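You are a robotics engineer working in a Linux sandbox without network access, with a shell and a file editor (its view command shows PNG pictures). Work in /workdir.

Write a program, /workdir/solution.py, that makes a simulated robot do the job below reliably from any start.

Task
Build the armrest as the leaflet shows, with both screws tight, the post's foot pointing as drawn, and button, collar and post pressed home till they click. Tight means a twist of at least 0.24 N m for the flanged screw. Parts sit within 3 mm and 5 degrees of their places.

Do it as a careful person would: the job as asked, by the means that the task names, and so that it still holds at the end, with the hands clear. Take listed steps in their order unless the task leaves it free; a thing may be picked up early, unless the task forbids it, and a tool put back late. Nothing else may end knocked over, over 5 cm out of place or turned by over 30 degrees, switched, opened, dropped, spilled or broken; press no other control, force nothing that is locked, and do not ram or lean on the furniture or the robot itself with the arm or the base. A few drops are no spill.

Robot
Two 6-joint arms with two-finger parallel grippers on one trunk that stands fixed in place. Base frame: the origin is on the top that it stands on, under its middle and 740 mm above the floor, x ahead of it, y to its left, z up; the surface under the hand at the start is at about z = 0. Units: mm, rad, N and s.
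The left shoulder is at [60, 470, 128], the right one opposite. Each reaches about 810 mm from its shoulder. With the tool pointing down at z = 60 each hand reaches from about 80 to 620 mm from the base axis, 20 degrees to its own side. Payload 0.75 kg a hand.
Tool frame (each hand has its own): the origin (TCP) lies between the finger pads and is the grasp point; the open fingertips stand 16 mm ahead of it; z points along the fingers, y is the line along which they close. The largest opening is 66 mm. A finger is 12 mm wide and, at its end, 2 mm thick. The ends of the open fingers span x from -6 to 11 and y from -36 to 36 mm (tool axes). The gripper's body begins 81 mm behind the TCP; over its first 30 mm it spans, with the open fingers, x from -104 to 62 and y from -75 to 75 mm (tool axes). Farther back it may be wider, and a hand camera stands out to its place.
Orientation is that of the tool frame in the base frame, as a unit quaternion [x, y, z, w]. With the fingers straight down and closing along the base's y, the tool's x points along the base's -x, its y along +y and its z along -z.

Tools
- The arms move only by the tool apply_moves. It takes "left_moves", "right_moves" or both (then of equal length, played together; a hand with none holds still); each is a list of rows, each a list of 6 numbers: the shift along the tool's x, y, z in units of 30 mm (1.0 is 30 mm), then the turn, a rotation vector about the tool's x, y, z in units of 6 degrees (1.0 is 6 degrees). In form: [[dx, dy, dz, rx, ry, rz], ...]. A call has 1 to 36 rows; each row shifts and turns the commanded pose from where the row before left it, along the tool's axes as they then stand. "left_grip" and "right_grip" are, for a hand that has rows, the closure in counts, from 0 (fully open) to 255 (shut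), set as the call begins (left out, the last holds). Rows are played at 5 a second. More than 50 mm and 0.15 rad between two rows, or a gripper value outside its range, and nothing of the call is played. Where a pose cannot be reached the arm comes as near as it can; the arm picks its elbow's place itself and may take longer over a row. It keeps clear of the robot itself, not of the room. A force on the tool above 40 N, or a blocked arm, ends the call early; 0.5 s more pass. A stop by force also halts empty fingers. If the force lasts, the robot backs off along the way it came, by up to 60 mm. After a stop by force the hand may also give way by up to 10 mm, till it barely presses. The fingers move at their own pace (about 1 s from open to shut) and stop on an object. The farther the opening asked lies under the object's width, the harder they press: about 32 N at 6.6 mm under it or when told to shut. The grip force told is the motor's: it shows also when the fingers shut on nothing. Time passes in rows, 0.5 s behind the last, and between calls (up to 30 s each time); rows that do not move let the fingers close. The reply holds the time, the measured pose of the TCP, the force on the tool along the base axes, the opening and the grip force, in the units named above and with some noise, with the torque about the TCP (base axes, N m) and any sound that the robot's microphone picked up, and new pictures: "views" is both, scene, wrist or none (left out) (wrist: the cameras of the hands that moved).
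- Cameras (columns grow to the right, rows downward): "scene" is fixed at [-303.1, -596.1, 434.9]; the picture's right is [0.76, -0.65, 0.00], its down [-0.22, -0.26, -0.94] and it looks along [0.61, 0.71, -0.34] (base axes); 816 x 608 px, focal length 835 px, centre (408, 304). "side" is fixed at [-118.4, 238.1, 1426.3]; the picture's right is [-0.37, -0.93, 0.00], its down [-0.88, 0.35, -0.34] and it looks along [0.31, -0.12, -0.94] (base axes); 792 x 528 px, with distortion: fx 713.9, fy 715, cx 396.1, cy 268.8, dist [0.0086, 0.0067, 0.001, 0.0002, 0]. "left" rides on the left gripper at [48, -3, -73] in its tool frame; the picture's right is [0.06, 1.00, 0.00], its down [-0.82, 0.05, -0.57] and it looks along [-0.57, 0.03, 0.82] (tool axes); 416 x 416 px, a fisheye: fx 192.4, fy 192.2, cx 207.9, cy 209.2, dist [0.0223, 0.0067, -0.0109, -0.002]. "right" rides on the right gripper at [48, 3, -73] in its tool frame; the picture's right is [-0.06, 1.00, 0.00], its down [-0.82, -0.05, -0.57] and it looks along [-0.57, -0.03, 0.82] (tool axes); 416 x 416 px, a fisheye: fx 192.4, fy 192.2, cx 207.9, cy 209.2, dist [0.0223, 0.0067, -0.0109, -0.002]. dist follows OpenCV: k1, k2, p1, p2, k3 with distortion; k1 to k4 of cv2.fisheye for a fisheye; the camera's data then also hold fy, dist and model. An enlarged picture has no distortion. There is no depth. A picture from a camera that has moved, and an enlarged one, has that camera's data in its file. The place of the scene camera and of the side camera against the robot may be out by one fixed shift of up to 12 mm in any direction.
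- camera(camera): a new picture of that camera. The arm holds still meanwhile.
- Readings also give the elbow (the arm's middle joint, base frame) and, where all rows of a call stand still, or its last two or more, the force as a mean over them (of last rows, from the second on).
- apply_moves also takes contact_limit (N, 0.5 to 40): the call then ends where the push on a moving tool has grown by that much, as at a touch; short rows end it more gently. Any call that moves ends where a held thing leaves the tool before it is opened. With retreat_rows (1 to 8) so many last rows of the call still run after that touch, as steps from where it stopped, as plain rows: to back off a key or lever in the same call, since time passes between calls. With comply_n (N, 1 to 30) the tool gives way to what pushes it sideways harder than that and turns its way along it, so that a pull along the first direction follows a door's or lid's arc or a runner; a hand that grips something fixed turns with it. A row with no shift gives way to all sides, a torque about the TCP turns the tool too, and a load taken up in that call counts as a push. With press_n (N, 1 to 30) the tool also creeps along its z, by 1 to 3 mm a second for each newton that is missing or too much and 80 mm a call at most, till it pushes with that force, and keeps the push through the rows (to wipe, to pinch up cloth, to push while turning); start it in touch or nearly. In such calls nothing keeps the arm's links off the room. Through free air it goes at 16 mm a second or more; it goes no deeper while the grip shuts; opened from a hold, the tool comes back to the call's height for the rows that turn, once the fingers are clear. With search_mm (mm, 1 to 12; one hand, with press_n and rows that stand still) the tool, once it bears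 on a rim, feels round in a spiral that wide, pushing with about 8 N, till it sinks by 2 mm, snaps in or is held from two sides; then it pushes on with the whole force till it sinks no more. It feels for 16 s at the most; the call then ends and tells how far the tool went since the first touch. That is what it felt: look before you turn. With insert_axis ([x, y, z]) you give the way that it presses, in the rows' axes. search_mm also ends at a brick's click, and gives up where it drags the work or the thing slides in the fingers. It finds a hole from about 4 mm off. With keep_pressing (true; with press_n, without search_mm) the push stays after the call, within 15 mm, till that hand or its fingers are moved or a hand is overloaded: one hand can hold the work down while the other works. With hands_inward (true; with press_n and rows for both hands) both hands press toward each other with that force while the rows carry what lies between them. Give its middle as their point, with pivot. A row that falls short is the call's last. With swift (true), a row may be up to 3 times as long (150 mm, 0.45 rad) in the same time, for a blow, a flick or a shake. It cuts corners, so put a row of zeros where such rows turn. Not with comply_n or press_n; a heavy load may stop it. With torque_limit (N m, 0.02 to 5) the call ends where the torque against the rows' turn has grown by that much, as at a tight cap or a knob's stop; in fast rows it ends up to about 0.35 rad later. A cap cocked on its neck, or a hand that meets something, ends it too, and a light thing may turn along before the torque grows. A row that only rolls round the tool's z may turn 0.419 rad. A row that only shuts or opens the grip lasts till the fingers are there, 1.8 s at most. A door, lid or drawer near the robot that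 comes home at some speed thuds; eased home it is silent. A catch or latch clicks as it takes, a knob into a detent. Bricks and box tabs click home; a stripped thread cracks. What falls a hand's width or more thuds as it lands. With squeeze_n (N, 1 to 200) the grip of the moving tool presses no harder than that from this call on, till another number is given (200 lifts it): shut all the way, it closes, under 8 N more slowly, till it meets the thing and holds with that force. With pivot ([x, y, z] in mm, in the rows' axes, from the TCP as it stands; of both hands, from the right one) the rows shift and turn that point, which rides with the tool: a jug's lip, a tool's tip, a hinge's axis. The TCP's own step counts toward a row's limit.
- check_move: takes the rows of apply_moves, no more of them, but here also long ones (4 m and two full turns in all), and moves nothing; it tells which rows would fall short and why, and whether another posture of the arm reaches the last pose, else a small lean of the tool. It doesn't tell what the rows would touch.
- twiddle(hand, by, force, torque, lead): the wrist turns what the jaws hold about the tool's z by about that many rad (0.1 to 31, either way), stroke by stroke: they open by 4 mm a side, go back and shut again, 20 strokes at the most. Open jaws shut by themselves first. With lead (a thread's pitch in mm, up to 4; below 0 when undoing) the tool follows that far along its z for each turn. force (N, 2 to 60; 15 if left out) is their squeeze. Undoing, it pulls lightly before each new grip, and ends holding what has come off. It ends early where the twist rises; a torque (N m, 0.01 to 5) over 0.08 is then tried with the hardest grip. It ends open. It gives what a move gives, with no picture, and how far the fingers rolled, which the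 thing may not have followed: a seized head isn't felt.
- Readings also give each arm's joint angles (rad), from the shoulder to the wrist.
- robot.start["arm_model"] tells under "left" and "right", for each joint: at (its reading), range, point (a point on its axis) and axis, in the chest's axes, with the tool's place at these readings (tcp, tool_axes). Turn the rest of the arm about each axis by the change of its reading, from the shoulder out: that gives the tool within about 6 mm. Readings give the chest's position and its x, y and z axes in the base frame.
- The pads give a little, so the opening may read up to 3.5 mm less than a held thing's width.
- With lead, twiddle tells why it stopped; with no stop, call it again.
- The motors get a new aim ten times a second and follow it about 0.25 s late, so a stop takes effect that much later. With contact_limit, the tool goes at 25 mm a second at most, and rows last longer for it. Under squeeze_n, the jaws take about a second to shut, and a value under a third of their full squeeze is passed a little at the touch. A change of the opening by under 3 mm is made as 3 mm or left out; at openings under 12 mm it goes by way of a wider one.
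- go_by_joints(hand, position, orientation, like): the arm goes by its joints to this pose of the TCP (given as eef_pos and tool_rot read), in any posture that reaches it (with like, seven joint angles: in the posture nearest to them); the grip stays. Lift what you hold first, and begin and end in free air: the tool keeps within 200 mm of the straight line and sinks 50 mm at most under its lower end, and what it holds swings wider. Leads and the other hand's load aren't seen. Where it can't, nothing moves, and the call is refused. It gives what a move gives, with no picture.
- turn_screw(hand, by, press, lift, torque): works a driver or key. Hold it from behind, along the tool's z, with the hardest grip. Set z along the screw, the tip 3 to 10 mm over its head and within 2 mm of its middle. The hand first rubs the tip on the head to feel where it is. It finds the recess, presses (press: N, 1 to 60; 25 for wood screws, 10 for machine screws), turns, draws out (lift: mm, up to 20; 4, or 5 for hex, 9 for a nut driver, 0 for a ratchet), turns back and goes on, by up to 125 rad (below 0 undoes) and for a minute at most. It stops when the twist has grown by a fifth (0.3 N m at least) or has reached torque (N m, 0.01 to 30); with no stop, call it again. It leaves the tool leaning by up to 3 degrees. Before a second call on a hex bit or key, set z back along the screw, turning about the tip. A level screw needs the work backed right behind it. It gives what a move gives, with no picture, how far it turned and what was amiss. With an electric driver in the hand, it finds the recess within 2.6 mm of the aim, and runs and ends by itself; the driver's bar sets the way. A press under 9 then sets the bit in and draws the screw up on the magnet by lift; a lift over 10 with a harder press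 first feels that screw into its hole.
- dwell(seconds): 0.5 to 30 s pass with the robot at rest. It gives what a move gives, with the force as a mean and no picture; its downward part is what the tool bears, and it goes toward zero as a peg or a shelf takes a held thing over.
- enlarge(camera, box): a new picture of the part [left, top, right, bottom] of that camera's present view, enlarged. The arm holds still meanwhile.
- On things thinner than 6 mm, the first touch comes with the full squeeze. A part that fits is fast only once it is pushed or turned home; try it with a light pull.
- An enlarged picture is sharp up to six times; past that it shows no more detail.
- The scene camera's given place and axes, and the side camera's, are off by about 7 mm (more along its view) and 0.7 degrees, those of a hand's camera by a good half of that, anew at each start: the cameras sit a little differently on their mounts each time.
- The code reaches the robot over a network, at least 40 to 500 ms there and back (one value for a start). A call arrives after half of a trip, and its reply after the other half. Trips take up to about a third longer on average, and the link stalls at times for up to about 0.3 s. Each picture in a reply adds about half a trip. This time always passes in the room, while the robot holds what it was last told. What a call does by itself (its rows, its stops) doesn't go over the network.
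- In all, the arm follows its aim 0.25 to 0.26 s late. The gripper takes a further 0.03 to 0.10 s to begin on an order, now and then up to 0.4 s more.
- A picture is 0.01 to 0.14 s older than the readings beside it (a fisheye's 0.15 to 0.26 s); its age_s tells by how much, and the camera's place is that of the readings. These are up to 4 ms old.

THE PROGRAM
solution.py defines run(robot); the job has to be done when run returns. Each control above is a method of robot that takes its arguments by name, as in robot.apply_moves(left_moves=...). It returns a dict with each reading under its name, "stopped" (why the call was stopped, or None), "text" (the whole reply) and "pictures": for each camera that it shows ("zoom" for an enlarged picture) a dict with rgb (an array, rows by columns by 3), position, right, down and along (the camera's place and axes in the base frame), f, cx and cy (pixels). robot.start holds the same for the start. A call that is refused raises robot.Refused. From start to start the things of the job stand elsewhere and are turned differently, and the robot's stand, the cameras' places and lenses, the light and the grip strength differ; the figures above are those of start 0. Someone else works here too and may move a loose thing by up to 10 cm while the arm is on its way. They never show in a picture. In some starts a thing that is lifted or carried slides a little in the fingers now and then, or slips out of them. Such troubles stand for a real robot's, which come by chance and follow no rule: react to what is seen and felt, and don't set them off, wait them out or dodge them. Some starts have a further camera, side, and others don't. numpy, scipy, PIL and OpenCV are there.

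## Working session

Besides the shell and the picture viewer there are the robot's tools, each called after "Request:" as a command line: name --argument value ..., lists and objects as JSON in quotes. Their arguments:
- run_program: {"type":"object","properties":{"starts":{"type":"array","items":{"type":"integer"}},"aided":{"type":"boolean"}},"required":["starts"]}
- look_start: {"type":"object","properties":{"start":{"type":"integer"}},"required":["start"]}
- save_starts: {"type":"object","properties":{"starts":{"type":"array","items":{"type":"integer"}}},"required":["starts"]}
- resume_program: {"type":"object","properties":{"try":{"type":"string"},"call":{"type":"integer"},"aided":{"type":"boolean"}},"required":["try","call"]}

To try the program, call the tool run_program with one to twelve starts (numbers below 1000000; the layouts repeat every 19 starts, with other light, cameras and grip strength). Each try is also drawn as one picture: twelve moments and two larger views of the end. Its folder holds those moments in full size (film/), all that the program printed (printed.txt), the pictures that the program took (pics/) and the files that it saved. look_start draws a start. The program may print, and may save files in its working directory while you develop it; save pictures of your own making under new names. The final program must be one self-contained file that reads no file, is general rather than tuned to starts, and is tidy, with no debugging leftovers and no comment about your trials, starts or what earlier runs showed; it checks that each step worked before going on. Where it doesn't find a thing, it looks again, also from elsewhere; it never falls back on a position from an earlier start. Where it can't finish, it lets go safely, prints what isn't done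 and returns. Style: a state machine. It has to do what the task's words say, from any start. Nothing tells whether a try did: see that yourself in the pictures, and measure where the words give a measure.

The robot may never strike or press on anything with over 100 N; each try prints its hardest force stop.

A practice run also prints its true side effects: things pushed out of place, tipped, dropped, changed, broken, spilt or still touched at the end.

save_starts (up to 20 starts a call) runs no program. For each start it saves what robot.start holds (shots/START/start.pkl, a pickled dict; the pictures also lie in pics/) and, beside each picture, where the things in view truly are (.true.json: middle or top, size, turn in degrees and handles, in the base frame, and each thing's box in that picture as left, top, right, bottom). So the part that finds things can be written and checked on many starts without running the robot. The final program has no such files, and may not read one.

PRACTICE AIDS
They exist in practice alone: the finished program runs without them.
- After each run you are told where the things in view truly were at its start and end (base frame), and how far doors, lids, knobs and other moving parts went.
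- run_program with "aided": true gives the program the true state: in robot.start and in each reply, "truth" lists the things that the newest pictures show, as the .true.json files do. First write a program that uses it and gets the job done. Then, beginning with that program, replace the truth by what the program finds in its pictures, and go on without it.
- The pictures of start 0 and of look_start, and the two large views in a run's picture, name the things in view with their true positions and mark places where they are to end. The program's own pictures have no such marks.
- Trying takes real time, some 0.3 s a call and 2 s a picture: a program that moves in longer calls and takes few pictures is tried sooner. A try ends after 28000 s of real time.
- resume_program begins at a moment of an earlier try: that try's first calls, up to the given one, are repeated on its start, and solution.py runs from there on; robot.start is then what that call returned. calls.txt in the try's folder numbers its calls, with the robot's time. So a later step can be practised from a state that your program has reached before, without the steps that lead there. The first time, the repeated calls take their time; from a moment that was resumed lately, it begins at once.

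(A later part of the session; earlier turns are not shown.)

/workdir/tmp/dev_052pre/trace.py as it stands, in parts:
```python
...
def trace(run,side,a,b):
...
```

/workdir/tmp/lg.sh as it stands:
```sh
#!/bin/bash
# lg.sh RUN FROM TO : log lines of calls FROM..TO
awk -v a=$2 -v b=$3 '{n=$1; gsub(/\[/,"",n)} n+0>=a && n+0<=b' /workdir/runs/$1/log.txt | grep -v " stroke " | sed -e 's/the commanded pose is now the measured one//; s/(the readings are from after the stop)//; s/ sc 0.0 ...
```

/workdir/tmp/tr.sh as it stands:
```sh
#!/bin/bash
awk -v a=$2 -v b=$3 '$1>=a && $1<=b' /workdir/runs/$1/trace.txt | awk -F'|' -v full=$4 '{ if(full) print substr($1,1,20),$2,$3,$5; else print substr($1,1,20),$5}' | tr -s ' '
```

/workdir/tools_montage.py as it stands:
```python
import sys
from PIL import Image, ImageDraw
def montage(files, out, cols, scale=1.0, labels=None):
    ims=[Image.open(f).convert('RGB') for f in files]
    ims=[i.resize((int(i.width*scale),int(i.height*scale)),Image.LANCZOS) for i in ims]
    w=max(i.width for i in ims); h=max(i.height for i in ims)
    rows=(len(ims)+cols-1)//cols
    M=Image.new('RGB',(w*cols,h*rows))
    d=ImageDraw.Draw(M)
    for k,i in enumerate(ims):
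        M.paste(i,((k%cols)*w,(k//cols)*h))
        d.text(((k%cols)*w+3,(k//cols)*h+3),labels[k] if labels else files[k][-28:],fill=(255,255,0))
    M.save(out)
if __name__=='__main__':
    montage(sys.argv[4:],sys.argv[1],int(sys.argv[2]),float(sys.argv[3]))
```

```bash
cd /workdir; for s in 27 23 31 36 37 33 38 39 40 41 43 44; do echo "== $s: $(grep -h 'state ' runs/053_start$s/log.txt | awk '{printf "%s:%s/%s ", $NF,$1,$2}')"; done; tmp/lg.sh 053_start37 60 200 170 | grep -v " jig " | head -70
```

```text
== 27: ARRANGE:59/115s PLATE:59/115s SLEEVE:100/185s INSERT:147/257s RUN_DOWN:212/372s TIGHTEN:433/845s STOW:633/1178s SPRING:649/1207s BUTTON:725/1334s COLLAR:762/1402s POST:815/1481s CLEAR:852/1543s DONE:853/1550s 
== 23: ARRANGE:72/134s PLATE:72/134s SLEEVE:107/192s INSERT:156/256s RUN_DOWN:216/351s TIGHTEN:406/748s self.state.name.lower())():self.state/= 
== 31: ARRANGE:69/118s PLATE:123/205s SLEEVE:171/272s INSERT:212/324s RUN_DOWN:282/421s TIGHTEN:515/900s STOW:583/1000s SPRING:600/1025s BUTTON:678/1143s COLLAR:710/1188s POST:748/1233s CLEAR:784/1286s DONE:785/1293s 
== 36: ARRANGE:57/103s PLATE:57/103s SLEEVE:98/162s INSERT:142/211s RUN_DOWN:211/323s TIGHTEN:410/762s STOW:493/881s SPRING:509/904s BUTTON:540/948s COLLAR:572/991s POST:609/1039s CLEAR:652/1102s DONE:653/1108s 
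== 37: ARRANGE:61/95s PLATE:63/107s 
== 33: ARRANGE:67/130s PLATE:67/130s SLEEVE:103/193s INSERT:153/265s RUN_DOWN:220/388s TIGHTEN:416/843s STOW:505/985s SPRING:521/1011s BUTTON:553/1064s COLLAR:585/1118s POST:626/1181s CLEAR:663/1243s DONE:664/1250s 
== 38: ARRANGE:65/120s PLATE:65/120s SLEEVE:117/200s 
== 39: ARRANGE:70/108s PLATE:104/163s SLEEVE:178/246s INSERT:236/301s RUN_DOWN:354/450s TIGHTEN:542/800s self.state.name.lower())():self.state/= 
== 40: ARRANGE:56/93s PLATE:56/93s SLEEVE:94/152s INSERT:151/222s RUN_DOWN:220/321s TIGHTEN:432/743s STOW:493/828s SPRING:509/850s BUTTON:538/893s COLLAR:572/934s POST:608/978s CLEAR:681/1084s DONE:682/1091s 
== 41: ARRANGE:63/98s PLATE:63/98s SLEEVE:97/148s INSERT:310/365s RUN_DOWN:375/457s TIGHTEN:642/924s STOW:749/1069s SPRING:766/1094s BUTTON:795/1134s COLLAR:841/1183s POST:877/1230s CLEAR:955/1337s DONE:956/1343s 
== 43: ARRANGE:61/94s PLATE:61/94s SLEEVE:106/147s INSERT:177/213s RUN_DOWN:267/326s TIGHTEN:485/724s STOW:610/875s SPRING:626/897s self.state.name.lower())():self.state/= 
== 44: ARRANGE:59/86s PLATE:59/86s SLEEVE:104/138s INSERT:173/212s self.state.name.lower())():self.state/= 
61 95s examine r [129.9 -131.7 10.0] 4 col0:1.83 spr1:1.05 col1:1.00 col2:0.96 ERR [-0.1 0.1 -2.2] yaw -117 tilt 0 z 0.0 #11
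61 95s state  ARRANGE
61 TROUBLE ARRANGE Trouble: no hand can take the post as it lies ['step', 'do_arrange', 'keep_in_reach', 'rearrange']
63 107s state  PLATE
69 118s refit r pad sh 0.88 n 104 moved [-0.05 -0.28 0.03 0.02 -0.01 0.01] p [392.7 -10.4 44.0] tilt 0 ERR [-0.0 -0.3 13.0] yaw -90 tilt 0 z 12.0 #12
69 118s pick l plate 48 20.00 3.82 62
74 126s inspect l plate sh 0.97 n 554 sc 1.91 moved [0.02 -0.05 0.15 0.63 0.16 -0.08] p [382.9 194.9 24.2] tilt 1 ERR [-0.02 -0.05 0.15] yaw 0 tilt 0 z 22.0 #13
77 130s at grasp l [-0.53 -0.42 -0.97] [0.6 -1.5 2.1]
79 133s closed l 47.30 33.50 48
80 135s leave l 19.98 2.12 56
86 140s refit l pad sh 0.00 n 0 moved [0.00 0.00 0.00 0.00 0.00 0.00] p [392.7 -10.4 44.0] tilt 0 ERR [-0.0 -0.3 13.0] yaw -90 tilt 0 z 12.0 #14
86 140s hold l plate sh 0.94 n 337 moved [0.0 -0.7 -3.5 0.1 0.3 -0.1] p [393.0 -10.2 72.6] tilt 1 ERR [0.29 -0.10 -0.39] yaw -89 tilt 1 z 70.0 #15
90 143s refit l pad sh 0.76 n 23 moved [0.61 1.77 -0.00 -0.00 0.00 -0.10] p [393.3 -8.6 44.0] tilt 0 ERR [0.6 1.5 13.0] yaw -90 tilt 0 z 12.0 #16
90 143s hold l plate sh 0.97 n 335 moved [0.00 0.54 0.45 0.11 0.08 -0.01] p [394.4 -9.8 58.2] tilt 0 ERR [-0.27 0.29 0.21] yaw -90 tilt 0 z 55.0 #17
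  [94 apply_moves] stopped in row 1 (left hand): the held thing left the tool;  None
94 TROUBLE PLATE Stopped: the left hand was stopped: stopped in row 1 (left hand): the held thing left the tool;  ['step', 'do_plate', 'mount', 'set_in', 'enter', 'settle
105 159s refit r pad sh 0.88 n 103 moved [0.00 -0.05 0.05 0.03 -0.00 -0.00] p [392.7 -10.4 44.1] tilt 0 ERR [-0.0 -0.3 13.1] yaw -90 tilt 0 z 12.0 #18
121 175s large  plate sh 0.81 n 432 sc 1.35 moved  p [488.2 560.2 21.2] tilt 3 ERR [95.5 570.3 -18.8] yaw -90 tilt 0 z 38.0 #19
121 175s large  post sh 0.93 n 1422 sc 1.71 moved  p [508.5 -77.9 26.8] tilt 88 ERR [0.89 -0.68 -1.15] yaw 6 tilt 88 z -4.0 #20
121 TROUBLE PLATE Trouble: no hand can take the plate as it lies ['step', 'do_plate', 'mount', 'set_in', 'fetch', 'rearrange']
129 185s refit r pad sh 0.88 n 101 moved [0.07 -0.11 0.04 0.02 -0.01 -0.01] p [392.7 -10.5 44.1] tilt 0 ERR [0.0 -0.4 13.1] yaw -90 tilt 0 z 12.0 #21
146 204s large  plate sh 0.95 n 560 sc 1.27 moved  p [427.9 543.6 18.4] tilt 14 ERR [35.1 553.7 -21.6] yaw -90 tilt 0 z 38.0 #22
146 TROUBLE PLATE Trouble: no hand can take the plate as it lies ['step', 'do_plate', 'mount', 'set_in', 'fetch', 'rearrange']
155 216s refit r pad sh 0.87 n 103 moved [-0.15 -0.03 0.05 0.03 -0.01 0.02] p [392.6 -10.5 44.2] tilt 0 ERR [-0.1 -0.5 13.2] yaw -90 tilt 0 z 12.0 #23
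172 235s large  plate sh 0.97 n 563 sc 1.28 moved  p [425.0 570.8 9.3] tilt 14 ERR [32.3 580.9 -30.7] yaw -90 tilt 0 z 38.0 #24
172 TROUBLE PLATE Trouble: no hand can take the plate as it lies ['step', 'do_plate', 'mount', 'set_in', 'fetch', 'rearrange']
181 247s refit r pad sh 0.89 n 102 moved [0.06 -0.19 0.04 0.02 -0.00 -0.01] p [392.6 -10.7 44.2] tilt 0 ERR [-0.1 -0.7 13.2] yaw -90 tilt 0 z 12.0 #25
198 266s large  plate sh 0.96 n 576 sc 1.28 moved  p [429.7 543.1 18.2] tilt 14 ERR [37.0 553.1 -21.8] yaw -90 tilt 0 z 38.0 #26
198 TROUBLE PLATE Trouble: no hand can take the plate as it lies ['step', 'do_plate', 'mount', 'set_in', 'fetch', 'rearrange']
```

```bash
cd /workdir; tmp/lg.sh 053_start38 90 190 190 | grep -v " jig " | head -70
```

```text
92 171s refit l pad sh 0.91 n 80 moved [-0.17 -0.17 0.04 0.02 -0.00 0.03] p [346.2 40.0 44.1] tilt 0 ERR [-0.2 0.1 13.1] yaw -90 tilt 0 z 12.0 #17
92 171s hold l plate sh 0.96 n 338 moved [0.02 -0.14 -0.08 0.02 0.06 -0.01] p [346.7 38.0 61.0] tilt 1 ERR [-0.64 0.10 -0.00] yaw -90 tilt 1 z 57.0 #18
96 178s lowered l 5.75 [-5.1 8.6 7.1] [1.73 -1.48 -1.25]
96 178s felt l 0.85 [-5.1 8.6 7.1]
101 181s refit l pad sh 0.86 n 84 moved [0.36 0.13 0.05 0.03 0.00 -0.06] p [346.5 40.1 44.1] tilt 0 ERR [0.2 0.2 13.1] yaw -90 tilt 0 z 12.0 #19
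101 181s hold l plate sh 0.97 n 341 moved [0.08 -0.47 -0.79 0.38 -0.01 -0.01] p [347.7 38.2 56.7] tilt 1 ERR [0.30 0.28 -0.28] yaw -90 tilt 1 z 53.0 #20
112 195s lowered l -0.04 [-0.20 -1.90 0.70] [0.5 0.6 -7.1]
117 200s confirm l plate sh 1.00 n 510 moved [0.23 0.56 0.18 -0.07 -0.28 -0.17] p [346.8 40.7 40.3] tilt 0 ERR [-0.58 -0.23 0.30] yaw -90 tilt 0 z 38.0 #21
117 200s refit l plate sh 1.00 n 508 moved [0.24 0.52 0.05 -0.02 -0.00 -0.16] p [346.8 40.6 40.2] tilt 0 ERR [-0.57 -0.27 0.17] yaw -90 tilt 0 z 38.0 #22
117 200s state  SLEEVE
123 205s refit l pad sh 0.84 n 120 moved [-0.43 0.58 0.01 -0.00 0.00 -0.07] p [346.1 40.7 44.1] tilt 0 ERR [-0.2 0.8 13.1] yaw -90 tilt 0 z 12.0 #23
123 205s pick l sleeve 31.20 0.00 0.68 45
127 213s inspect l sleeve sh 0.84 n 1162 sc 1.73 moved [-0.72 0.86 0.95 0.11 -0.24 0.16] p [312.7 439.5 51.0] tilt 0 ERR [-0.53 0.68 0.95] yaw 164 tilt 0 z 0.0 #24
128 213s key l 1.00 43.20
129 213s key l 0.00 -0.00
136 225s at grasp l [0.37 -0.10 -0.50] [5.5 -0.8 -1.4]
138 228s closed l 30.70 33.00 31.20
139 230s leave l 0.02 0.45 39
145 236s refit l pad sh 0.82 n 26 moved [0.56 -0.58 0.00 0.00 0.00 0.09] p [346.7 40.1 44.1] tilt 0 ERR [0.3 0.2 13.1] yaw -90 tilt 0 z 12.0 #25
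145 236s hold l sleeve sh 0.82 n 537 moved [0.05 0.15 0.36 0.13 -0.02 0.18] p [344.2 38.8 126.0] tilt 1 ERR [-0.14 -0.04 -0.03] yaw -90 tilt 1 z 75.0 #26
151 244s refit l pad sh 0.76 n 57 moved [0.21 -1.13 -0.03 0.02 -0.00 0.04] p [346.3 39.5 44.1] tilt 0 ERR [-0.0 -0.3 13.1] yaw -90 tilt 0 z 12.0 #27
151 244s hold l sleeve sh 0.75 n 230 moved [-0.12 -0.17 0.02 -0.21 0.17 0.02] p [346.9 39.3 107.1] tilt 1 ERR [-0.48 -0.57 0.10] yaw -90 tilt 1 z 55.0 #28
152 248s lowered l 0.41 [1.0 -1.0 3.3] [-1.2 1.2 -7.6]
157 252s confirm l sleeve sh 0.87 n 1186 moved [-0.66 1.58 -0.53 -0.04 -0.22 0.26] p [345.7 41.1 91.6] tilt 0 ERR [0.31 0.22 -0.43] yaw -90 tilt 0 z 42.0 #29
158 252s key l 0.26 -9.80
159 252s key l 0.00 -0.00
159 TROUBLE SLEEVE Trouble: the sleeve is the wrong way round ['step', 'do_sleeve', 'mount', 'set_in', 'confirm']
168 267s refit l pad sh 0.86 n 12 moved [-0.04 -0.13 -0.00 0.00 0.00 -0.01] p [346.3 39.4 44.1] tilt 0 ERR [-0.1 -0.5 13.1] yaw -90 tilt 0 z 12.0 #30
168 TROUBLE SLEEVE Trouble: the pad's studs are not to be seen ['step', 'do_sleeve', 'find_studs']
176 274s refit l pad sh 0.73 n 19 moved [0.16 -1.08 0.00 -0.00 -0.00 0.03] p [346.5 38.5 44.1] tilt 0 ERR [0.1 -1.4 13.1] yaw -90 tilt 0 z 12.0 #31
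176 TROUBLE SLEEVE Trouble: the pad's studs are not to be seen ['step', 'do_sleeve', 'find_studs']
184 281s refit l pad sh 0.91 n 32 moved [0.03 0.77 -0.01 0.00 -0.00 0.01] p [346.4 40.3 44.1] tilt 0 ERR [-0.0 0.4 13.1] yaw -90 tilt 0 z 12.0 #32
184 TROUBLE SLEEVE Trouble: the pad's studs are not to be seen ['step', 'do_sleeve', 'find_studs']
```

```bash
cd /workdir; ls runs/053_start38/pics | sed -n '1,200p' | grep -n "15[3-9]" ; python tools_montage.py tmp/m.png 4 1.0 runs/053_start38/pics/15[6-9]*.png
```

```text
113:153_zoom.json
114:153_zoom.png
115:154_zoom.json
116:154_zoom.pngTraceback (most recent call last):
  File "/workdir/tools_montage.py", line 15, in <module>
    montage(sys.argv[4:],sys.argv[1],int(sys.argv[2]),float(sys.argv[3]))
    ~~~~~~~^^^^^^^^^^^^^^^^^^^^^^^^^^^^^^^^^^^^^^^^^^^^^^^^^^^^^^^^^^^^^^
  File "/workdir/tools_montage.py", line 4, in montage
    ims=[Image.open(f).convert('RGB') for f in files]
         ~~~~~~~~~~^^^
    fp = builtins.open(filename, "rb")
FileNotFoundError: [Errno 2] No such file or directory: 'runs/053_start38/pics/15[6-9]*.png'
```

```bash
cd /workdir; tmp/lg.sh 053_start23 156 700 170 | grep -v " jig \| turn " | head -120
```

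```text
156 256s key l 0.00 -28.80
156 256s refit l sleeve sh 0.84 n 995 moved [-0.42 -0.75 -0.04 0.00 -0.03 -0.76] p [297.3 -17.9 92.1] tilt 0 ERR [-0.32 -0.00 0.12] yaw -90 tilt 0 z 42.0 #31
156 256s state  INSERT
156 256s pick r screw 20 1.44 2.27 34
161 272s inspect r screw sh 0.96 n 148 sc 1.93 moved [-0.3 -0.4 -0.1 -1.3 1.1 -3.2] p [188.6 -56.6 19.8] tilt 0 ERR [0.09 -0.04 -1.19] yaw -118 tilt 0 z 12.0 #32
163 277s at grasp r [0.15 -0.77 -0.94] [0.9 1.2 3.1]
165 279s closed r 18.50 33.10 20
166 281s leave r 0.09 0.77 28
172 292s refit r pad sh 0.81 n 144 moved [-0.16 0.09 0.01 -0.00 0.00 -0.03] p [297.6 -17.0 44.2] tilt 0 ERR [-0.1 -0.1 13.2] yaw -90 tilt 0 z 12.0 #33
172 292s hold r screw sh 0.97 n 112 moved [0.25 -0.17 -0.13 0.64 -0.96 -0.01] p [298.1 -102.9 85.5] tilt 1 ERR [0.67 -0.06 -0.55] yaw 7 tilt 2 z 77.0 #34
175 296s refit r pad sh 0.67 n 19 moved [0.03 -1.15 0.01 0.00 -0.00 0.01] p [297.6 -18.1 44.2] tilt 0 ERR [-0.0 -1.2 13.2] yaw -90 tilt 0 z 12.0 #35
175 296s hold r screw sh 0.98 n 113 moved [0.06 -0.07 -0.21 0.09 -0.08 0.00] p [298.7 -101.7 63.0] tilt 1 ERR [0.30 -0.86 -0.99] yaw 7 tilt 1 z 55.0 #36
177 300s felt r 0.91 [-1.8 -4.9 11.8]
181 305s lowered r -0.43 [-4.6 -5.4 0.0] [0.1 -0.3 -4.5]
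186 309s confirm r screw sh 0.98 n 152 moved [-0.35 0.52 1.49 0.02 0.86 -0.00] p [297.0 -101.5 53.9] tilt 1 ERR [-0.48 0.43 -0.06] yaw 7 tilt 0 z 45.0 #37
186 309s gleam  2.80
186 309s refit r screw sh 0.97 n 149 moved [-0.00 0.11 0.02 -0.00 0.02 0.00] p [297.3 -101.9 52.5] tilt 0 ERR [-0.13 0.02 -1.54] yaw 7 tilt 0 z 45.0 #38
186 309s pick l screw 20 0.91 1.16 34
191 320s inspect l screw sh 0.96 n 148 sc 1.95 moved [0.95 0.09 0.98 0.33 0.46 0.10] p [185.7 284.0 8.6] tilt 1 ERR [0.18 0.55 -0.45] yaw -163 tilt 0 z 0.0 #39
194 325s at grasp l [-0.06 0.05 0.16] [1.2 -0.8 4.3]
196 327s closed l 18.50 33.70 20
197 330s leave l 0.08 0.77 28
202 334s refit l pad sh 0.84 n 159 moved [0.05 0.17 -0.01 -0.01 0.00 -0.01] p [297.6 -16.8 44.2] tilt 0 ERR [-0.0 0.1 13.2] yaw -90 tilt 0 z 12.0 #40
202 334s hold l screw sh 0.96 n 109 moved [0.11 0.06 -0.44 0.46 -1.91 -0.05] p [301.1 68.3 84.1] tilt 2 ERR [0.21 0.22 -0.88] yaw -122 tilt 1 z 76.0 #41
205 338s refit l pad sh 0.86 n 3 moved [0.10 0.36 0.00 -0.00 0.00 -0.02] p [297.7 -16.4 44.2] tilt 0 ERR [0.1 0.4 13.2] yaw -90 tilt 0 z 12.0 #42
205 338s hold l screw sh 0.94 n 112 moved [0.07 0.11 -0.19 0.35 0.07 -0.00] p [296.8 68.4 62.6] tilt 0 ERR [-0.09 0.26 -0.41] yaw -122 tilt 0 z 54.0 #43
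207 342s felt l 0.11 [0.7 1.2 11.2]
211 346s lowered l -0.14 [-3.4 4.2 0.2] [0.6 0.9 -4.2]
216 351s confirm l screw sh 0.99 n 153 moved [0.1 0.0 2.3 -0.2 -0.5 0.0] p [298.0 68.2 54.9] tilt 0 ERR [0.10 0.09 0.94] yaw -122 tilt 0 z 45.0 #44
216 351s gleam  2.35
216 351s refit l screw sh 0.97 n 146 moved [0.43 0.55 0.01 -0.00 0.00 0.00] p [298.4 68.7 52.7] tilt 0 ERR [0.47 0.62 -1.32] yaw -122 tilt 0 z 45.0 #45
216 351s state  RUN_DOWN
222 360s refit r screw sh 0.95 n 143 moved [-0.07 0.65 0.03 -0.02 -0.02 -0.00] p [297.2 -101.2 52.5] tilt 0 ERR [-0.20 0.68 -1.50] yaw 7 tilt 0 z 45.0 #46
237 381s refit r screw sh 0.43 n 65 moved [2.0 0.8 0.0 0.0 -0.0 -0.0] p [299.3 -100.4 52.5] tilt 0 ERR [-0.17 -0.51 -0.53] yaw 1 tilt 30 z 39.0 #47
263 457s refit r screw sh 0.27 n 47 moved [0.13 0.08 -0.00 -0.00 -0.00 -0.00] p [297.4 -101.1 49.1] tilt 0 ERR [-2.1 -1.2 -3.9] yaw 1 tilt 30 z 39.0 #48
276 483s refit r screw sh 0.26 n 62 moved [0.2 -4.0 -0.0 0.0 -0.0 -0.0] p [297.4 -105.2 50.1] tilt 0 ERR [-2.0 -5.3 -2.9] yaw 1 tilt 30 z 39.0 #49
285 498s refit r screw sh 0.28 n 54 moved [0.6 -3.9 -0.0 -0.0 0.0 0.0] p [297.8 -105.1 50.5] tilt 0 ERR [-1.6 -5.2 -2.5] yaw 1 tilt 30 z 39.0 #50
291 506s refit l screw sh 0.88 n 142 moved [-0.05 -0.83 0.00 -0.01 0.00 0.00] p [298.3 67.9 52.7] tilt 0 ERR [0.42 -0.21 -1.32] yaw -122 tilt 0 z 45.0 #51
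316 570s refit l screw sh 0.91 n 145 moved [-0.80 -0.88 0.01 -0.01 0.00 0.00] p [297.5 67.0 50.5] tilt 0 ERR [0.63 -0.09 -0.54] yaw 65 tilt 0 z 42.0 #52
331 604s refit l screw sh 0.91 n 146 moved [0.38 0.19 0.01 -0.01 -0.00 0.00] p [297.9 67.2 49.7] tilt 0 ERR [0.01 0.10 -0.34] yaw 144 tilt 0 z 42.0 #53
365 675s refit l screw sh 0.90 n 146 moved [-0.01 -0.40 0.00 -0.01 0.00 0.00] p [297.9 66.8 47.4] tilt 0 ERR [0.00 -0.30 -0.65] yaw -5 tilt 0 z 39.0 #54
382 703s refit l screw sh 0.91 n 119 moved [0.58 -0.02 0.02 -0.01 -0.00 0.00] p [298.5 66.8 46.8] tilt 0 ERR [0.59 -0.32 -1.20] yaw -101 tilt 0 z 39.0 #55
406 748s refit l screw sh 0.94 n 49 moved [0.51 -0.09 0.01 0.00 -0.00 -0.00] p [299.0 66.7 46.4] tilt 0 ERR [0.09 -0.41 -0.59] yaw 34 tilt 0 z 39.0 #56
406 748s state  TIGHTEN
406 748s pick r screwdriver 33.20 18.50 0.59 47
411 757s inspect r screwdriver sh 0.84 n 702 sc 1.76 moved [-0.6 -3.8 -1.4 -0.5 -0.4 -1.4] p [228.6 -348.3 13.3] tilt 89 ERR [-2.1 -0.6 -1.7] yaw -38 tilt 0 z 0.0 #57
413 762s at grasp r [-0.02 -0.26 -0.13] [-1.5 1.9 3.5]
415 764s closed r 32.20 32.80 33.20
416 766s turns r 65 -40 4.80
422 774s refit r screw sh 0.34 n 47 moved [-0.25 -0.56 -0.00 -0.00 0.00 0.00] p [297.0 -101.8 50.5] tilt 0 ERR [94.5 -33.1 40.5] yaw -144 tilt 141 z -5.0 #58
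422 774s hold r screwdriver sh 0.65 n 262 moved [-0.5 2.0 -0.5 1.7 0.7 0.2] p [298.8 -102.0 175.3] tilt 2 ERR [-2.6 2.9 2.3] yaw -86 tilt 89 z 70.0 #59
425 778s refit r screw sh 0.31 n 43 moved [0.42 0.08 -0.00 -0.00 0.00 0.00] p [297.6 -101.1 50.5] tilt 0 ERR [95.1 -32.5 40.5] yaw -144 tilt 141 z -5.0 #60
425 778s hold r screwdriver sh 0.60 n 91 moved [0.05 -0.32 0.42 -0.59 -0.36 0.01] p [299.1 -103.7 169.0] tilt 1 ERR [-2.3 3.2 2.0] yaw -30 tilt 87 z 63.0 #61
432 786s felt r 3.67 [-4.2 -1.2 6.2]
445 806s refit r screw sh 0.41 n 56 moved [2.1 0.5 -0.0 0.0 -0.0 0.0] p [299.3 -100.7 50.2] tilt 0 ERR [96.8 -32.1 40.2] yaw -144 tilt 141 z -5.0 #62
445 806s hold r screwdriver sh 0.60 n 73 moved [1.5 -2.9 -0.1 -2.3 -1.1 -0.1] p [299.3 -106.6 168.2] tilt 3 ERR [0.9 0.2 6.2] yaw -59 tilt 88 z 60.0 #63
451 813s felt r 0.18 [-2.0 -3.0 7.1]
464 832s refit r screw sh 0.37 n 46 moved [-0.76 0.98 0.00 0.00 -0.00 -0.00] p [296.5 -100.2 50.0] tilt 0 ERR [93.9 -31.6 40.0] yaw -144 tilt 141 z -5.0 #64
464 832s hold r screwdriver sh 0.53 n 89 moved [2.4 -7.3 -0.6 -6.5 -2.3 -0.0] p [298.0 -109.2 166.7] tilt 6 ERR [-1.4 2.7 4.7] yaw -70 tilt 82 z 59.0 #65
471 841s felt r -0.11 [-6.5 -3.3 7.4]
484 862s refit r screw sh 0.40 n 50 moved [1.25 1.56 0.00 -0.00 0.00 0.00] p [298.5 -99.6 49.7] tilt 0 ERR [96.0 -31.0 39.7] yaw -144 tilt 141 z -5.0 #66
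484 862s hold r screwdriver sh 0.69 n 87 moved [-0.4 -7.0 -0.4 -5.5 1.2 -1.4] p [296.2 -108.3 164.3] tilt 5 ERR [-4.2 10.6 1.3] yaw -74 tilt 76 z 60.0 #67
490 871s felt r -0.92 [-6.1 -2.1 9.4]
503 893s refit r screw sh 0.39 n 57 moved [0.93 -0.26 -0.00 0.00 -0.00 -0.00] p [298.2 -101.5 49.5] tilt 0 ERR [95.6 -32.8 39.5] yaw -144 tilt 141 z -5.0 #68
503 893s hold r screwdriver sh 0.67 n 105 moved [10.8 -6.4 -2.0 -5.3 -9.2 0.3] p [311.8 -105.3 166.1] tilt 12 ERR [-1.6 4.6 -4.9] yaw -27 tilt 79 z 67.0 #69
503 TROUBLE TIGHTEN Trouble: the screwdriver has swung in the fingers ['step', 'do_tighten', 'tighten', 'sight_tip']
509 902s hold r screwdriver sh 0.92 n 631 moved [-3.8 3.0 -4.6 1.9 2.3 0.2] p [226.1 -350.6 57.2] tilt 101 ERR [-0.6 0.1 -2.8] yaw -38 tilt 15 z 20.0 #70
511 907s put r screwdriver [0.59 -0.16 0.39] [-0.30 -0.60 1.50]
521 920s large  screwdriver sh 0.90 n 855 sc 1.62 moved  p [229.6 -345.4 13.3] tilt 89 ERR [-2.2 1.3 -1.7] yaw -38 tilt 0 z 0.0 #71
521 920s pick r screwdriver 33.20 18.50 1.59 47
525 928s inspect r screwdriver sh 0.85 n 715 sc 1.77 moved [0.81 -0.79 -0.81 -0.60 -0.79 0.47] p [230.4 -346.1 13.9] tilt 89 ERR [-1.35 0.56 -1.10] yaw -38 tilt 0 z 0.0 #
528 934s at grasp r [0.69 -0.29 0.45] [-0.2 3.0 4.2]
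530 936s closed r 32.50 32.80 33.20
531 938s turns r 70 -35 4.94
537 945s refit r screw sh 0.35 n 58 moved [0.2 -2.5 -0.0 0.0 -0.0 -0.0] p [297.4 -103.8 49.5] tilt 0 ERR [94.9 -35.1 39.5] yaw -144 tilt 141 z -5.0 #73
537 945s hold r screwdriver sh 0.69 n 276 moved [-1.0 1.7 -0.4 3.3 3.5 1.2] p [285.0 -91.2 181.3] tilt 6 ERR [-2.4 3.7 2.3] yaw -127 tilt 89 z 76.0 #74
540 950s refit r screw sh 0.45 n 68 moved [1.50 -1.66 -0.00 -0.00 -0.00 -0.00] p [298.7 -102.9 49.5] tilt 0 ERR [96.2 -34.2 39.5] yaw -144 tilt 141 z -5.0 #75
540 950s hold r screwdriver sh 0.62 n 93 moved [-0.4 0.1 1.4 -2.1 -1.9 0.2] p [291.3 -99.3 172.1] tilt 3 ERR [-3.1 3.6 3.1] yaw -32 tilt 85 z 65.0 #76
549 961s felt r -12.29 [-5.6 -2.2 18.2]
562 980s refit r screw sh 0.41 n 62 moved [-0.3 -4.0 -0.0 0.0 -0.0 -0.0] p [297.0 -105.2 49.2] tilt 0 ERR [94.5 -36.6 39.2] yaw -144 tilt 141 z -5.0 #77
562 980s hold r screwdriver sh 0.55 n 106 moved [-5.5 1.8 -0.1 0.0 3.6 0.6] p [292.9 -100.4 163.9] tilt 3 ERR [-4.6 6.5 -4.1] yaw -111 tilt 89 z 65.0 #78
571 992s felt r -5.81 [-4.8 -3.8 12.6]
584 1012s refit r screw sh 0.46 n 71 moved [1.8 -6.1 -0.0 0.0 0.0 0.0] p [299.0 -107.3 49.0] tilt 0 ERR [96.5 -38.7 39.0] yaw -144 tilt 141 z -5.0 #79
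584 1012s hold r screwdriver sh 0.76 n 120 moved [-2.1 5.8 -0.1 2.5 1.8 1.9] p [295.0 -96.6 165.1] tilt 3 ERR [-4.4 8.2 -9.9] yaw 74 tilt 92 z 72.0 #80
586 1015s felt r 0.19 [-2.6 -1.6 8.2]
599 1035s refit r screw sh 0.29 n 44 moved [-0.04 -0.40 0.00 0.00 -0.00 0.00] p [297.2 -101.6 48.7] tilt 0 ERR [94.7 -33.0 38.7] yaw -144 tilt 141 z -5.0 #81
599 1035s hold r screwdriver sh 0.67 n 115 moved [-3.2 3.7 -0.4 3.2 3.2 0.8] p [293.6 -98.3 164.5] tilt 5 ERR [-3.8 8.6 -11.5] yaw 95 tilt 92 z 74.0 #82
605 1042s felt r 0.80 [-6.0 -4.7 8.5]
618 1062s refit r screw sh 0.34 n 46 moved [0.75 0.18 0.00 0.00 0.00 -0.00] p [298.0 -101.0 48.5] tilt 0 ERR [95.5 -32.4 38.5] yaw -144 tilt 141 z -5.0 #83
618 1062s hold r screwdriver sh 0.61 n 103 moved [-5.4 5.3 -0.7 4.9 4.2 -0.7] p [291.4 -96.9 164.4] tilt 7 ERR [-4.0 8.9 -12.6] yaw 104 tilt 92 z 74.0 #84
618 TROUBLE TIGHTEN Trouble: the screwdriver has swung in the fingers ['step', 'do_tighten', 'tighten', 'sight_tip']
624 1071s hold r screwdriver sh 0.79 n 334 moved [-2.0 0.4 1.4 0.9 0.3 0.5] p [235.9 -363.8 20.5] tilt 77 ERR [9.2 -7.1 -9.5] yaw -41 tilt 13 z -3.0 #85
626 1075s put r screwdriver [1.7 -0.8 2.8] [-2.9 -0.5 12.3]
636 1088s large  screwdriver sh 0.93 n 865 sc 1.64 moved  p [224.9 -346.6 13.9] tilt 89 ERR [-0.8 2.0 -1.1] yaw -39 tilt 22 z -6.0 #86
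636 1088s pick r screwdriver 33.20 18.50 2.05 47
640 1096s inspect r screwdriver sh 0.81 n 708 sc 1.74 moved [0.04 -0.47 -0.49 -0.53 -0.69 0.42] p [224.9 -347.1 14.2] tilt 89 ERR [-0.81 1.57 -0.77] yaw -39 tilt 22 z -6.
644 1104s at grasp r [0.44 -0.32 -0.30] [0.80 0.70 1.90]
646 1106s closed r 32.80 32.80 33.20
  [647 apply_moves] stopped in row 6 (right hand): the held thing left the tool;  None
647 TROUBLE TIGHTEN Stopped: the right hand was stopped: stopped in row 6 (right hand): the held thing left the tool;  ['step', 'do_tighten', 'fetch', 'pick', 'move', 'gl
659 1122s large  screwdriver sh 0.94 n 871 sc 1.66 moved  p [221.1 -349.9 14.0] tilt 89 ERR [-1.6 2.8 -1.0] yaw -40 tilt 22 z -6.0 #88
659 1122s pick r screwdriver 33.20 23.60 3.39 47
663 1131s inspect r screwdriver sh 0.84 n 698 sc 1.74 moved [-1.00 1.12 -0.38 0.53 0.64 0.36] p [220.1 -348.8 14.3] tilt 88 ERR [-2.6 3.9 -0.7] yaw -40 tilt 22 z -6.0 #89
665 1136s at grasp r [0.06 0.88 0.10] [-0.2 1.3 3.4]
667 1138s closed r 33.00 32.60 33.20
668 1140s turns r 70 -35 4.77
674 1148s refit r screw sh 0.34 n 40 moved [1.6 2.9 0.0 -0.0 0.0 0.0] p [298.8 -98.4 48.5] tilt 0 ERR [96.3 -29.7 38.5] yaw -144 tilt 141 z -5.0 #90
674 1148s hold r screwdriver sh 0.77 n 345 moved [-0.45 0.68 0.51 0.23 0.15 -0.00] p [296.1 -104.3 174.7] tilt 1 ERR [0.7 2.6 5.7] yaw -99 tilt 86 z 66.0 #91
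677 1152s refit r screw sh 0.29 n 45 moved [0.44 0.64 0.00 -0.00 0.00 0.00] p [297.7 -100.6 48.5] tilt 0 ERR [95.1 -31.9 38.5] yaw -144 tilt 141 z -5.0 #92
677 1152s hold r screwdriver sh 0.58 n 91 moved [-0.67 -1.26 -1.99 -0.15 1.54 0.02] p [294.2 -100.9 170.8] tilt 3 ERR [-0.2 5.0 2.8] yaw -93 tilt 86 z 65.0 #93
685 1162s felt r -14.13 [-2.5 -2.5 14.2]
697 1180s refit r screw sh 0.36 n 48 moved [0.13 0.13 -0.00 0.00 -0.00 -0.00] p [297.4 -101.1 48.2] tilt 0 ERR [94.8 -32.4 38.2] yaw -144 tilt 141 z -5.0 #94
697 1180s hold r screwdriver sh 0.57 n 85 moved [-2.0 4.3 -0.1 1.6 1.2 0.7] p [296.7 -98.7 165.1] tilt 2 ERR [-2.7 8.2 -3.9] yaw -57 tilt 86 z 65.0 #95
```

```bash
cd /workdir; awk '$1>=222 && $1<=290' runs/053_start23/log.txt | cut -c1-150 | head -50; tmp/tr.sh 053_start23 222 240; ls runs/053_start23/pics | awk -F_ '$1>=220 && $1<=290' | grep png; ls runs/053_start23/n04[6-9]*
```

```text
222 360s jig r 0.89 1088 [0.70 -0.34 0.58 0.07 -0.24 -0.12]
222 360s refit r screw sh 0.95 n 143 sc 0.00 moved [-0.07 0.65 0.03 -0.02 -0.02 -0.00] p [297.2 -101.2 52.5] tilt 0 ERR [-0.20 0.68 -1.50] yaw 7 tilt 
237 381s refit r screw sh 0.43 n 65 sc 0.00 moved [2.0 0.8 0.0 0.0 -0.0 -0.0] p [299.3 -100.4 52.5] tilt 0 ERR [-0.17 -0.51 -0.53] yaw 1 tilt 30 z 39.
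243 391s stroke r 56.87 [3.7 0.5 2.4] [-0.8 -4.9 15.2] -0.03 6.20
245 396s stroke r 50.94 [2.0 -0.9 -6.4] [-0.2 -2.9 11.7] 0.01 0.00
247 401s stroke r 49.87 [2.8 0.7 -6.9] [1.8 0.7 18.3] 0.08 0.00
249 406s stroke r 49.57 [6.8 -1.3 -6.2] [4.3 -1.7 21.0] 0.09 0.00
251 411s stroke r 49.18 [2.9 0.9 -6.5] [1.3 -1.4 18.4] 0.02 0.00
253 416s stroke r 48.99 [2.0 3.3 -7.4] [-0.8 0.8 22.0] 0.02 0.00
255 426s stroke r 48.98 [2.9 1.8 -7.0] [3.0 2.7 24.9] 0.14 0.00
257 435s stroke r 49.10 [2.8 0.8 -6.7] [0.9 -1.1 23.9] 0.09 0.00
259 445s stroke r 49.08 [3.0 1.7 -6.7] [1.7 -0.8 21.7] 0.14 0.00
263 457s refit r screw sh 0.27 n 47 sc 0.00 moved [0.13 0.08 -0.00 -0.00 -0.00 -0.00] p [297.4 -101.1 49.1] tilt 0 ERR [-2.1 -1.2 -3.9] yaw 1 tilt 30 
271 468s stroke r 49.56 [2.1 1.4 -2.5] [-1.9 -3.6 12.3] 0.03 0.00
276 483s refit r screw sh 0.26 n 62 sc 0.00 moved [0.2 -4.0 -0.0 0.0 -0.0 -0.0] p [297.4 -105.2 50.1] tilt 0 ERR [-2.0 -5.3 -2.9] yaw 1 tilt 30 z 39.0
285 498s refit r screw sh 0.28 n 54 sc 0.00 moved [0.6 -3.9 -0.0 -0.0 0.0 0.0] p [297.8 -105.1 50.5] tilt 0 ERR [-1.6 -5.2 -2.5] yaw 1 tilt 30 z 39.0 
223 r 5 move [298.5 -105.1 62.5] [0.9 1.1 3.2] 0.05 18.5
224 r 1 settle [296.8 -104.3 61.3] [0.3 -0.3 2.8] 0.02 18.5
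225 r 1 settle [297.6 -105.2 59.4] [-0.5 -2.4 0.3] -0.02 18.5
226 r 1 settle [296.8 -103.6 63.7] [4.7 5.8 -0.7] 0.04 18.5
227 r 1 settle [296.5 -104.2 62.2] [-1.50 -0.20 1.30] 0.02 18.5
228 r 1 settle [296.7 -104.9 58.9] [-1.7 -3.9 -0.1] -0.05 18.5
229 r 1 settle [298.4 -104.1 62.3] [4.1 5.8 -1.8] -0.01 18.5
230 r 1 settle [299.1 -103.1 61.7] [1.20 0.80 0.60] 0.03 18.5
231 r 1 settle [296.7 -104.1 60.4] [-0.6 -3.1 1.4] -0.05 18.5
232 r 1 lower [295.6 -104.7 58.0] [-2.0 -2.8 4.6] 0.01 18.5
233 r 5 run_down [300.2 -102.4 53.6] [0.3 -1.3 6.6] 0.04 19.5
234 r 1 run_down [299.5 -103.0 51.5] [-1.3 -1.5 9.6] 0.01 32.0
235 r 23 move [296.5 -104.8 81.5] [-0.5 0.1 -4.6] 0.05 32.2
236 r 1 run_down [296.7 -104.5 82.1] [-0.3 0.1 -4.4] 0.00 32.2
238 r 6 move [297.7 -104.4 62.9] [0.8 1.7 2.2] 0.00 18.2
239 r 1 settle [297.3 -105.0 60.6] [1.3 1.0 3.1] 0.03 18.2
240 r 1 settle [297.5 -104.3 63.3] [5.0 6.5 -0.2] 0.01 18.2
223_left.png
224_zoom.png
234_left.png
235_zoom.png
236_zoom.png
239_zoom.png
249_left.png
251_zoom.png
255_right.png
256_zoom.png
257_zoom.png
273_zoom.png
runs/053_start23/n046_refit.jpg
runs/053_start23/n047_refit.jpg
runs/053_start23/n048_refit.jpg
runs/053_start23/n049_refit.jpg
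```

```bash
cd /workdir; python tools_montage.py tmp/m.png 2 0.8 runs/053_start23/n04[6-9]*.jpg
```

```text
(no output)
```

View /workdir/tmp/m.png

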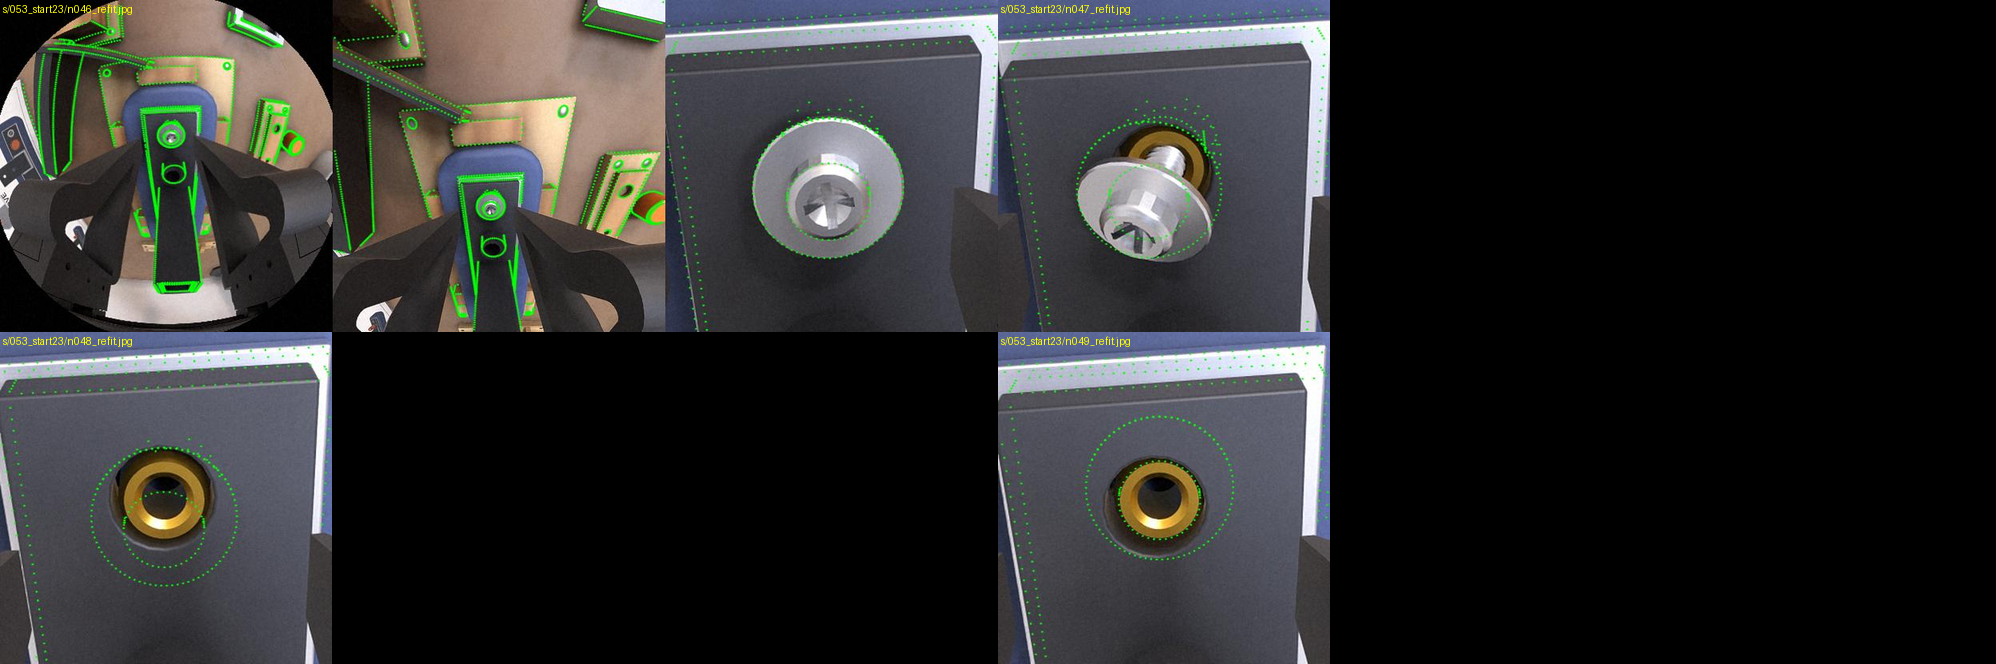

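```bash
cd /workdir; awk '$1>=223 && $1<=242' runs/053_start23/trace.txt | cut -c1-200; cat > tmp/t102.py <<'E'
import sys,glob,collections
cnt=collections.Counter(); 
for f in sorted(glob.glob('/workdir/runs/053_*/trace.txt')):
    runs=[];n=0
    for l in open(f):
        w=l.split()
        if w[3]=='settle': n+=1
        else:
            if n: runs.append(n)
            n=0
    print(f.split('/')[3],len(runs),'mean %.1f'%(sum(runs)/max(1,len(runs))),'full',sum(r>=8 for r in runs))
E
python tmp/t102.py
```

```text
223 r  5 move       da    7   13   55  -10  -60   15 |dq    6    8   40   -9  -56    5 |a-q    7   -1    4   -3   -7    7 |ld    4  -24   -5   -2   -2    1 | [298.5 -105.1 62.5] [0.9 1.1 3.2] 0.05 18.
224 r  1 settle     da    2    2    0    0   -1    3 |dq    4    1    2    0   -2    4 |a-q    5   -0    2   -3   -6    6 |ld    3  -23   -5   -2   -2    1 | [296.8 -104.3 61.3] [0.3 -0.3 2.8] 0.02 18
225 r  1 settle     da   -6    0    0    0   -3    1 |dq    0    4   -0   -6    0   10 |a-q   -1   -5    2    3   -9   -3 |ld    2  -25   -5    1   -3   -2 | [297.6 -105.2 59.4] [-0.5 -2.4 0.3] -0.02 
226 r  1 settle     da    7  -47    0    0   -1   -5 |dq    3  -10   -0    1   -1    0 |a-q    3  -42    2    2  -10   -8 |ld    2  -23   -5    1   -4   -3 | [296.8 -103.6 63.7] [4.7 5.8 -0.7] 0.04 18
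227 r  1 settle     da   -6   46    0    0    0    0 |dq   -0   -0    6   -0   -6   -3 |a-q   -3    4   -3    2   -4   -5 |ld    1  -20   -8    1   -2   -2 | [296.5 -104.2 62.2] [-1.50 -0.20 1.30] 0.0
228 r  1 settle     da   -1    1    0    0   -5    0 |dq   -1    8    0    0   -0    0 |a-q   -2   -3   -3    2  -10   -5 |ld    1  -22   -8    1   -3   -2 | [296.7 -104.9 58.9] [-1.7 -3.9 -0.1] -0.05
229 r  1 settle     da    0  -47    0    0   -2    0 |dq   -3   -7   -1    2   -4   -6 |a-q    1  -43   -2    0   -8    1 |ld    2  -22   -8    1   -3    1 | [298.4 -104.1 62.3] [4.1 5.8 -1.8] -0.01 1
230 r  1 settle     da    5   44    0    0    0    7 |dq   -1   -0    2    1   -9    6 |a-q    7    2   -5   -1    1    2 |ld    3  -21   -8    1    1   -0 | [299.1 -103.1 61.7] [1.20 0.80 0.60] 0.03 
231 r  1 settle     da    1    0    0    0   12   -7 |dq    6    3    0   -5    9    1 |a-q    2   -1   -5    4    4   -7 |ld    1  -21   -8    3    0   -2 | [296.7 -104.1 60.4] [-0.6 -3.1 1.4] -0.05 
232 r  1 lower      da    0   11    0    0    0    0 |dq    1    6   -2    1    6   -5 |a-q    1    4   -3    3   -2   -1 |ld    1  -21   -8    3    0   -2 | [295.6 -104.7 58.0] [-2.0 -2.8 4.6] 0.01 1
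233 r  5 run_down   da    0   21    0    0    0 -850 |dq   -3   17  -10    1   -0 -852 |a-q    4    7    7    2   -1    0 |ld    1  -21   -8    3    0   -2 | [300.2 -102.4 53.6] [0.3 -1.3 6.6] 0.04 19
234 r  1 run_down   da    0    0    0    0    0    0 |dq   -0    5    0    2    2   -0 |a-q    4    2    7    0   -4    1 |ld    1  -21   -8    3    0   -2 | [299.5 -103.0 51.5] [-1.3 -1.5 9.6] 0.01 3
235 r 23 move       da   -9  -87  -59   10   75  850 |dq   -3  -45  -37    7   73  849 |a-q   -2  -39  -15    3   -2    2 |ld    1  -21   -8    3    0   -2 | [296.5 -104.8 81.5] [-0.5 0.1 -4.6] 0.05 3
236 r  1 run_down   da    0    0    0    0    0    0 |dq   -0   -0   -2    0    1   -0 |a-q   -1  -39  -13    3   -3    2 |ld    1  -21   -8    3    0   -2 | [296.7 -104.5 82.1] [-0.3 0.1 -4.4] 0.00 3
238 r  6 move       da    0   58   56   -4  -72   -0 |dq   -2   21   35   -0  -61    1 |a-q    0   -2    8   -0  -15    1 |ld    1  -23   -4    2   -7   -2 | [297.7 -104.4 62.9] [0.8 1.7 2.2] 0.00 18.
239 r  1 settle     da    0    4    0    0   -1   -8 |dq   -0    1    6   -0   -7   -0 |a-q    0    1    1   -0   -9   -7 |ld    1  -22   -6    2   -6   -3 | [297.3 -105.0 60.6] [1.3 1.0 3.1] 0.03 18.
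240 r  1 settle     da    0  -46    0    0   -5   -1 |dq    1   -8    3   -1   -5   -5 |a-q   -1  -38   -2    0   -9   -3 |ld    1  -19   -6    2   -5   -1 | [297.5 -104.3 63.3] [5.0 6.5 -0.2] 0.01 18
241 r  2 lower      da    0   55    0    0    0    0 |dq   -3   13    3   -1   -4   -5 |a-q    3    4   -4    2   -5    2 |ld    1  -19   -6    2   -5   -1 | [298.5 -105.9 56.9] [0.1 0.6 2.7] -0.02 18
242 r  5 run_down   da    0   21    0    0    0 -850 |dq   -1   -2    0    0   -5 -847 |a-q    3   27   -5    1    0   -1 |ld    1  -19   -6    2   -5   -1 | [301.8 -104.2 58.0] [-0.2 -0.1 15.6] 0.02 
053_start23 46 mean 4.8 full 16
053_start27 32 mean 4.0 full 4
053_start31 26 mean 3.8 full 3
053_start33 25 mean 3.2 full 1
053_start36 30 mean 2.8 full 1
053_start37 2 mean 2.5 full 0
053_start38 6 mean 3.0 full 1
053_start39 61 mean 3.8 full 10
053_start40 25 mean 3.4 full 5
053_start41 45 mean 4.4 full 14
053_start43 29 mean 3.4 full 5
053_start44 8 mean 4.5 full 2
```

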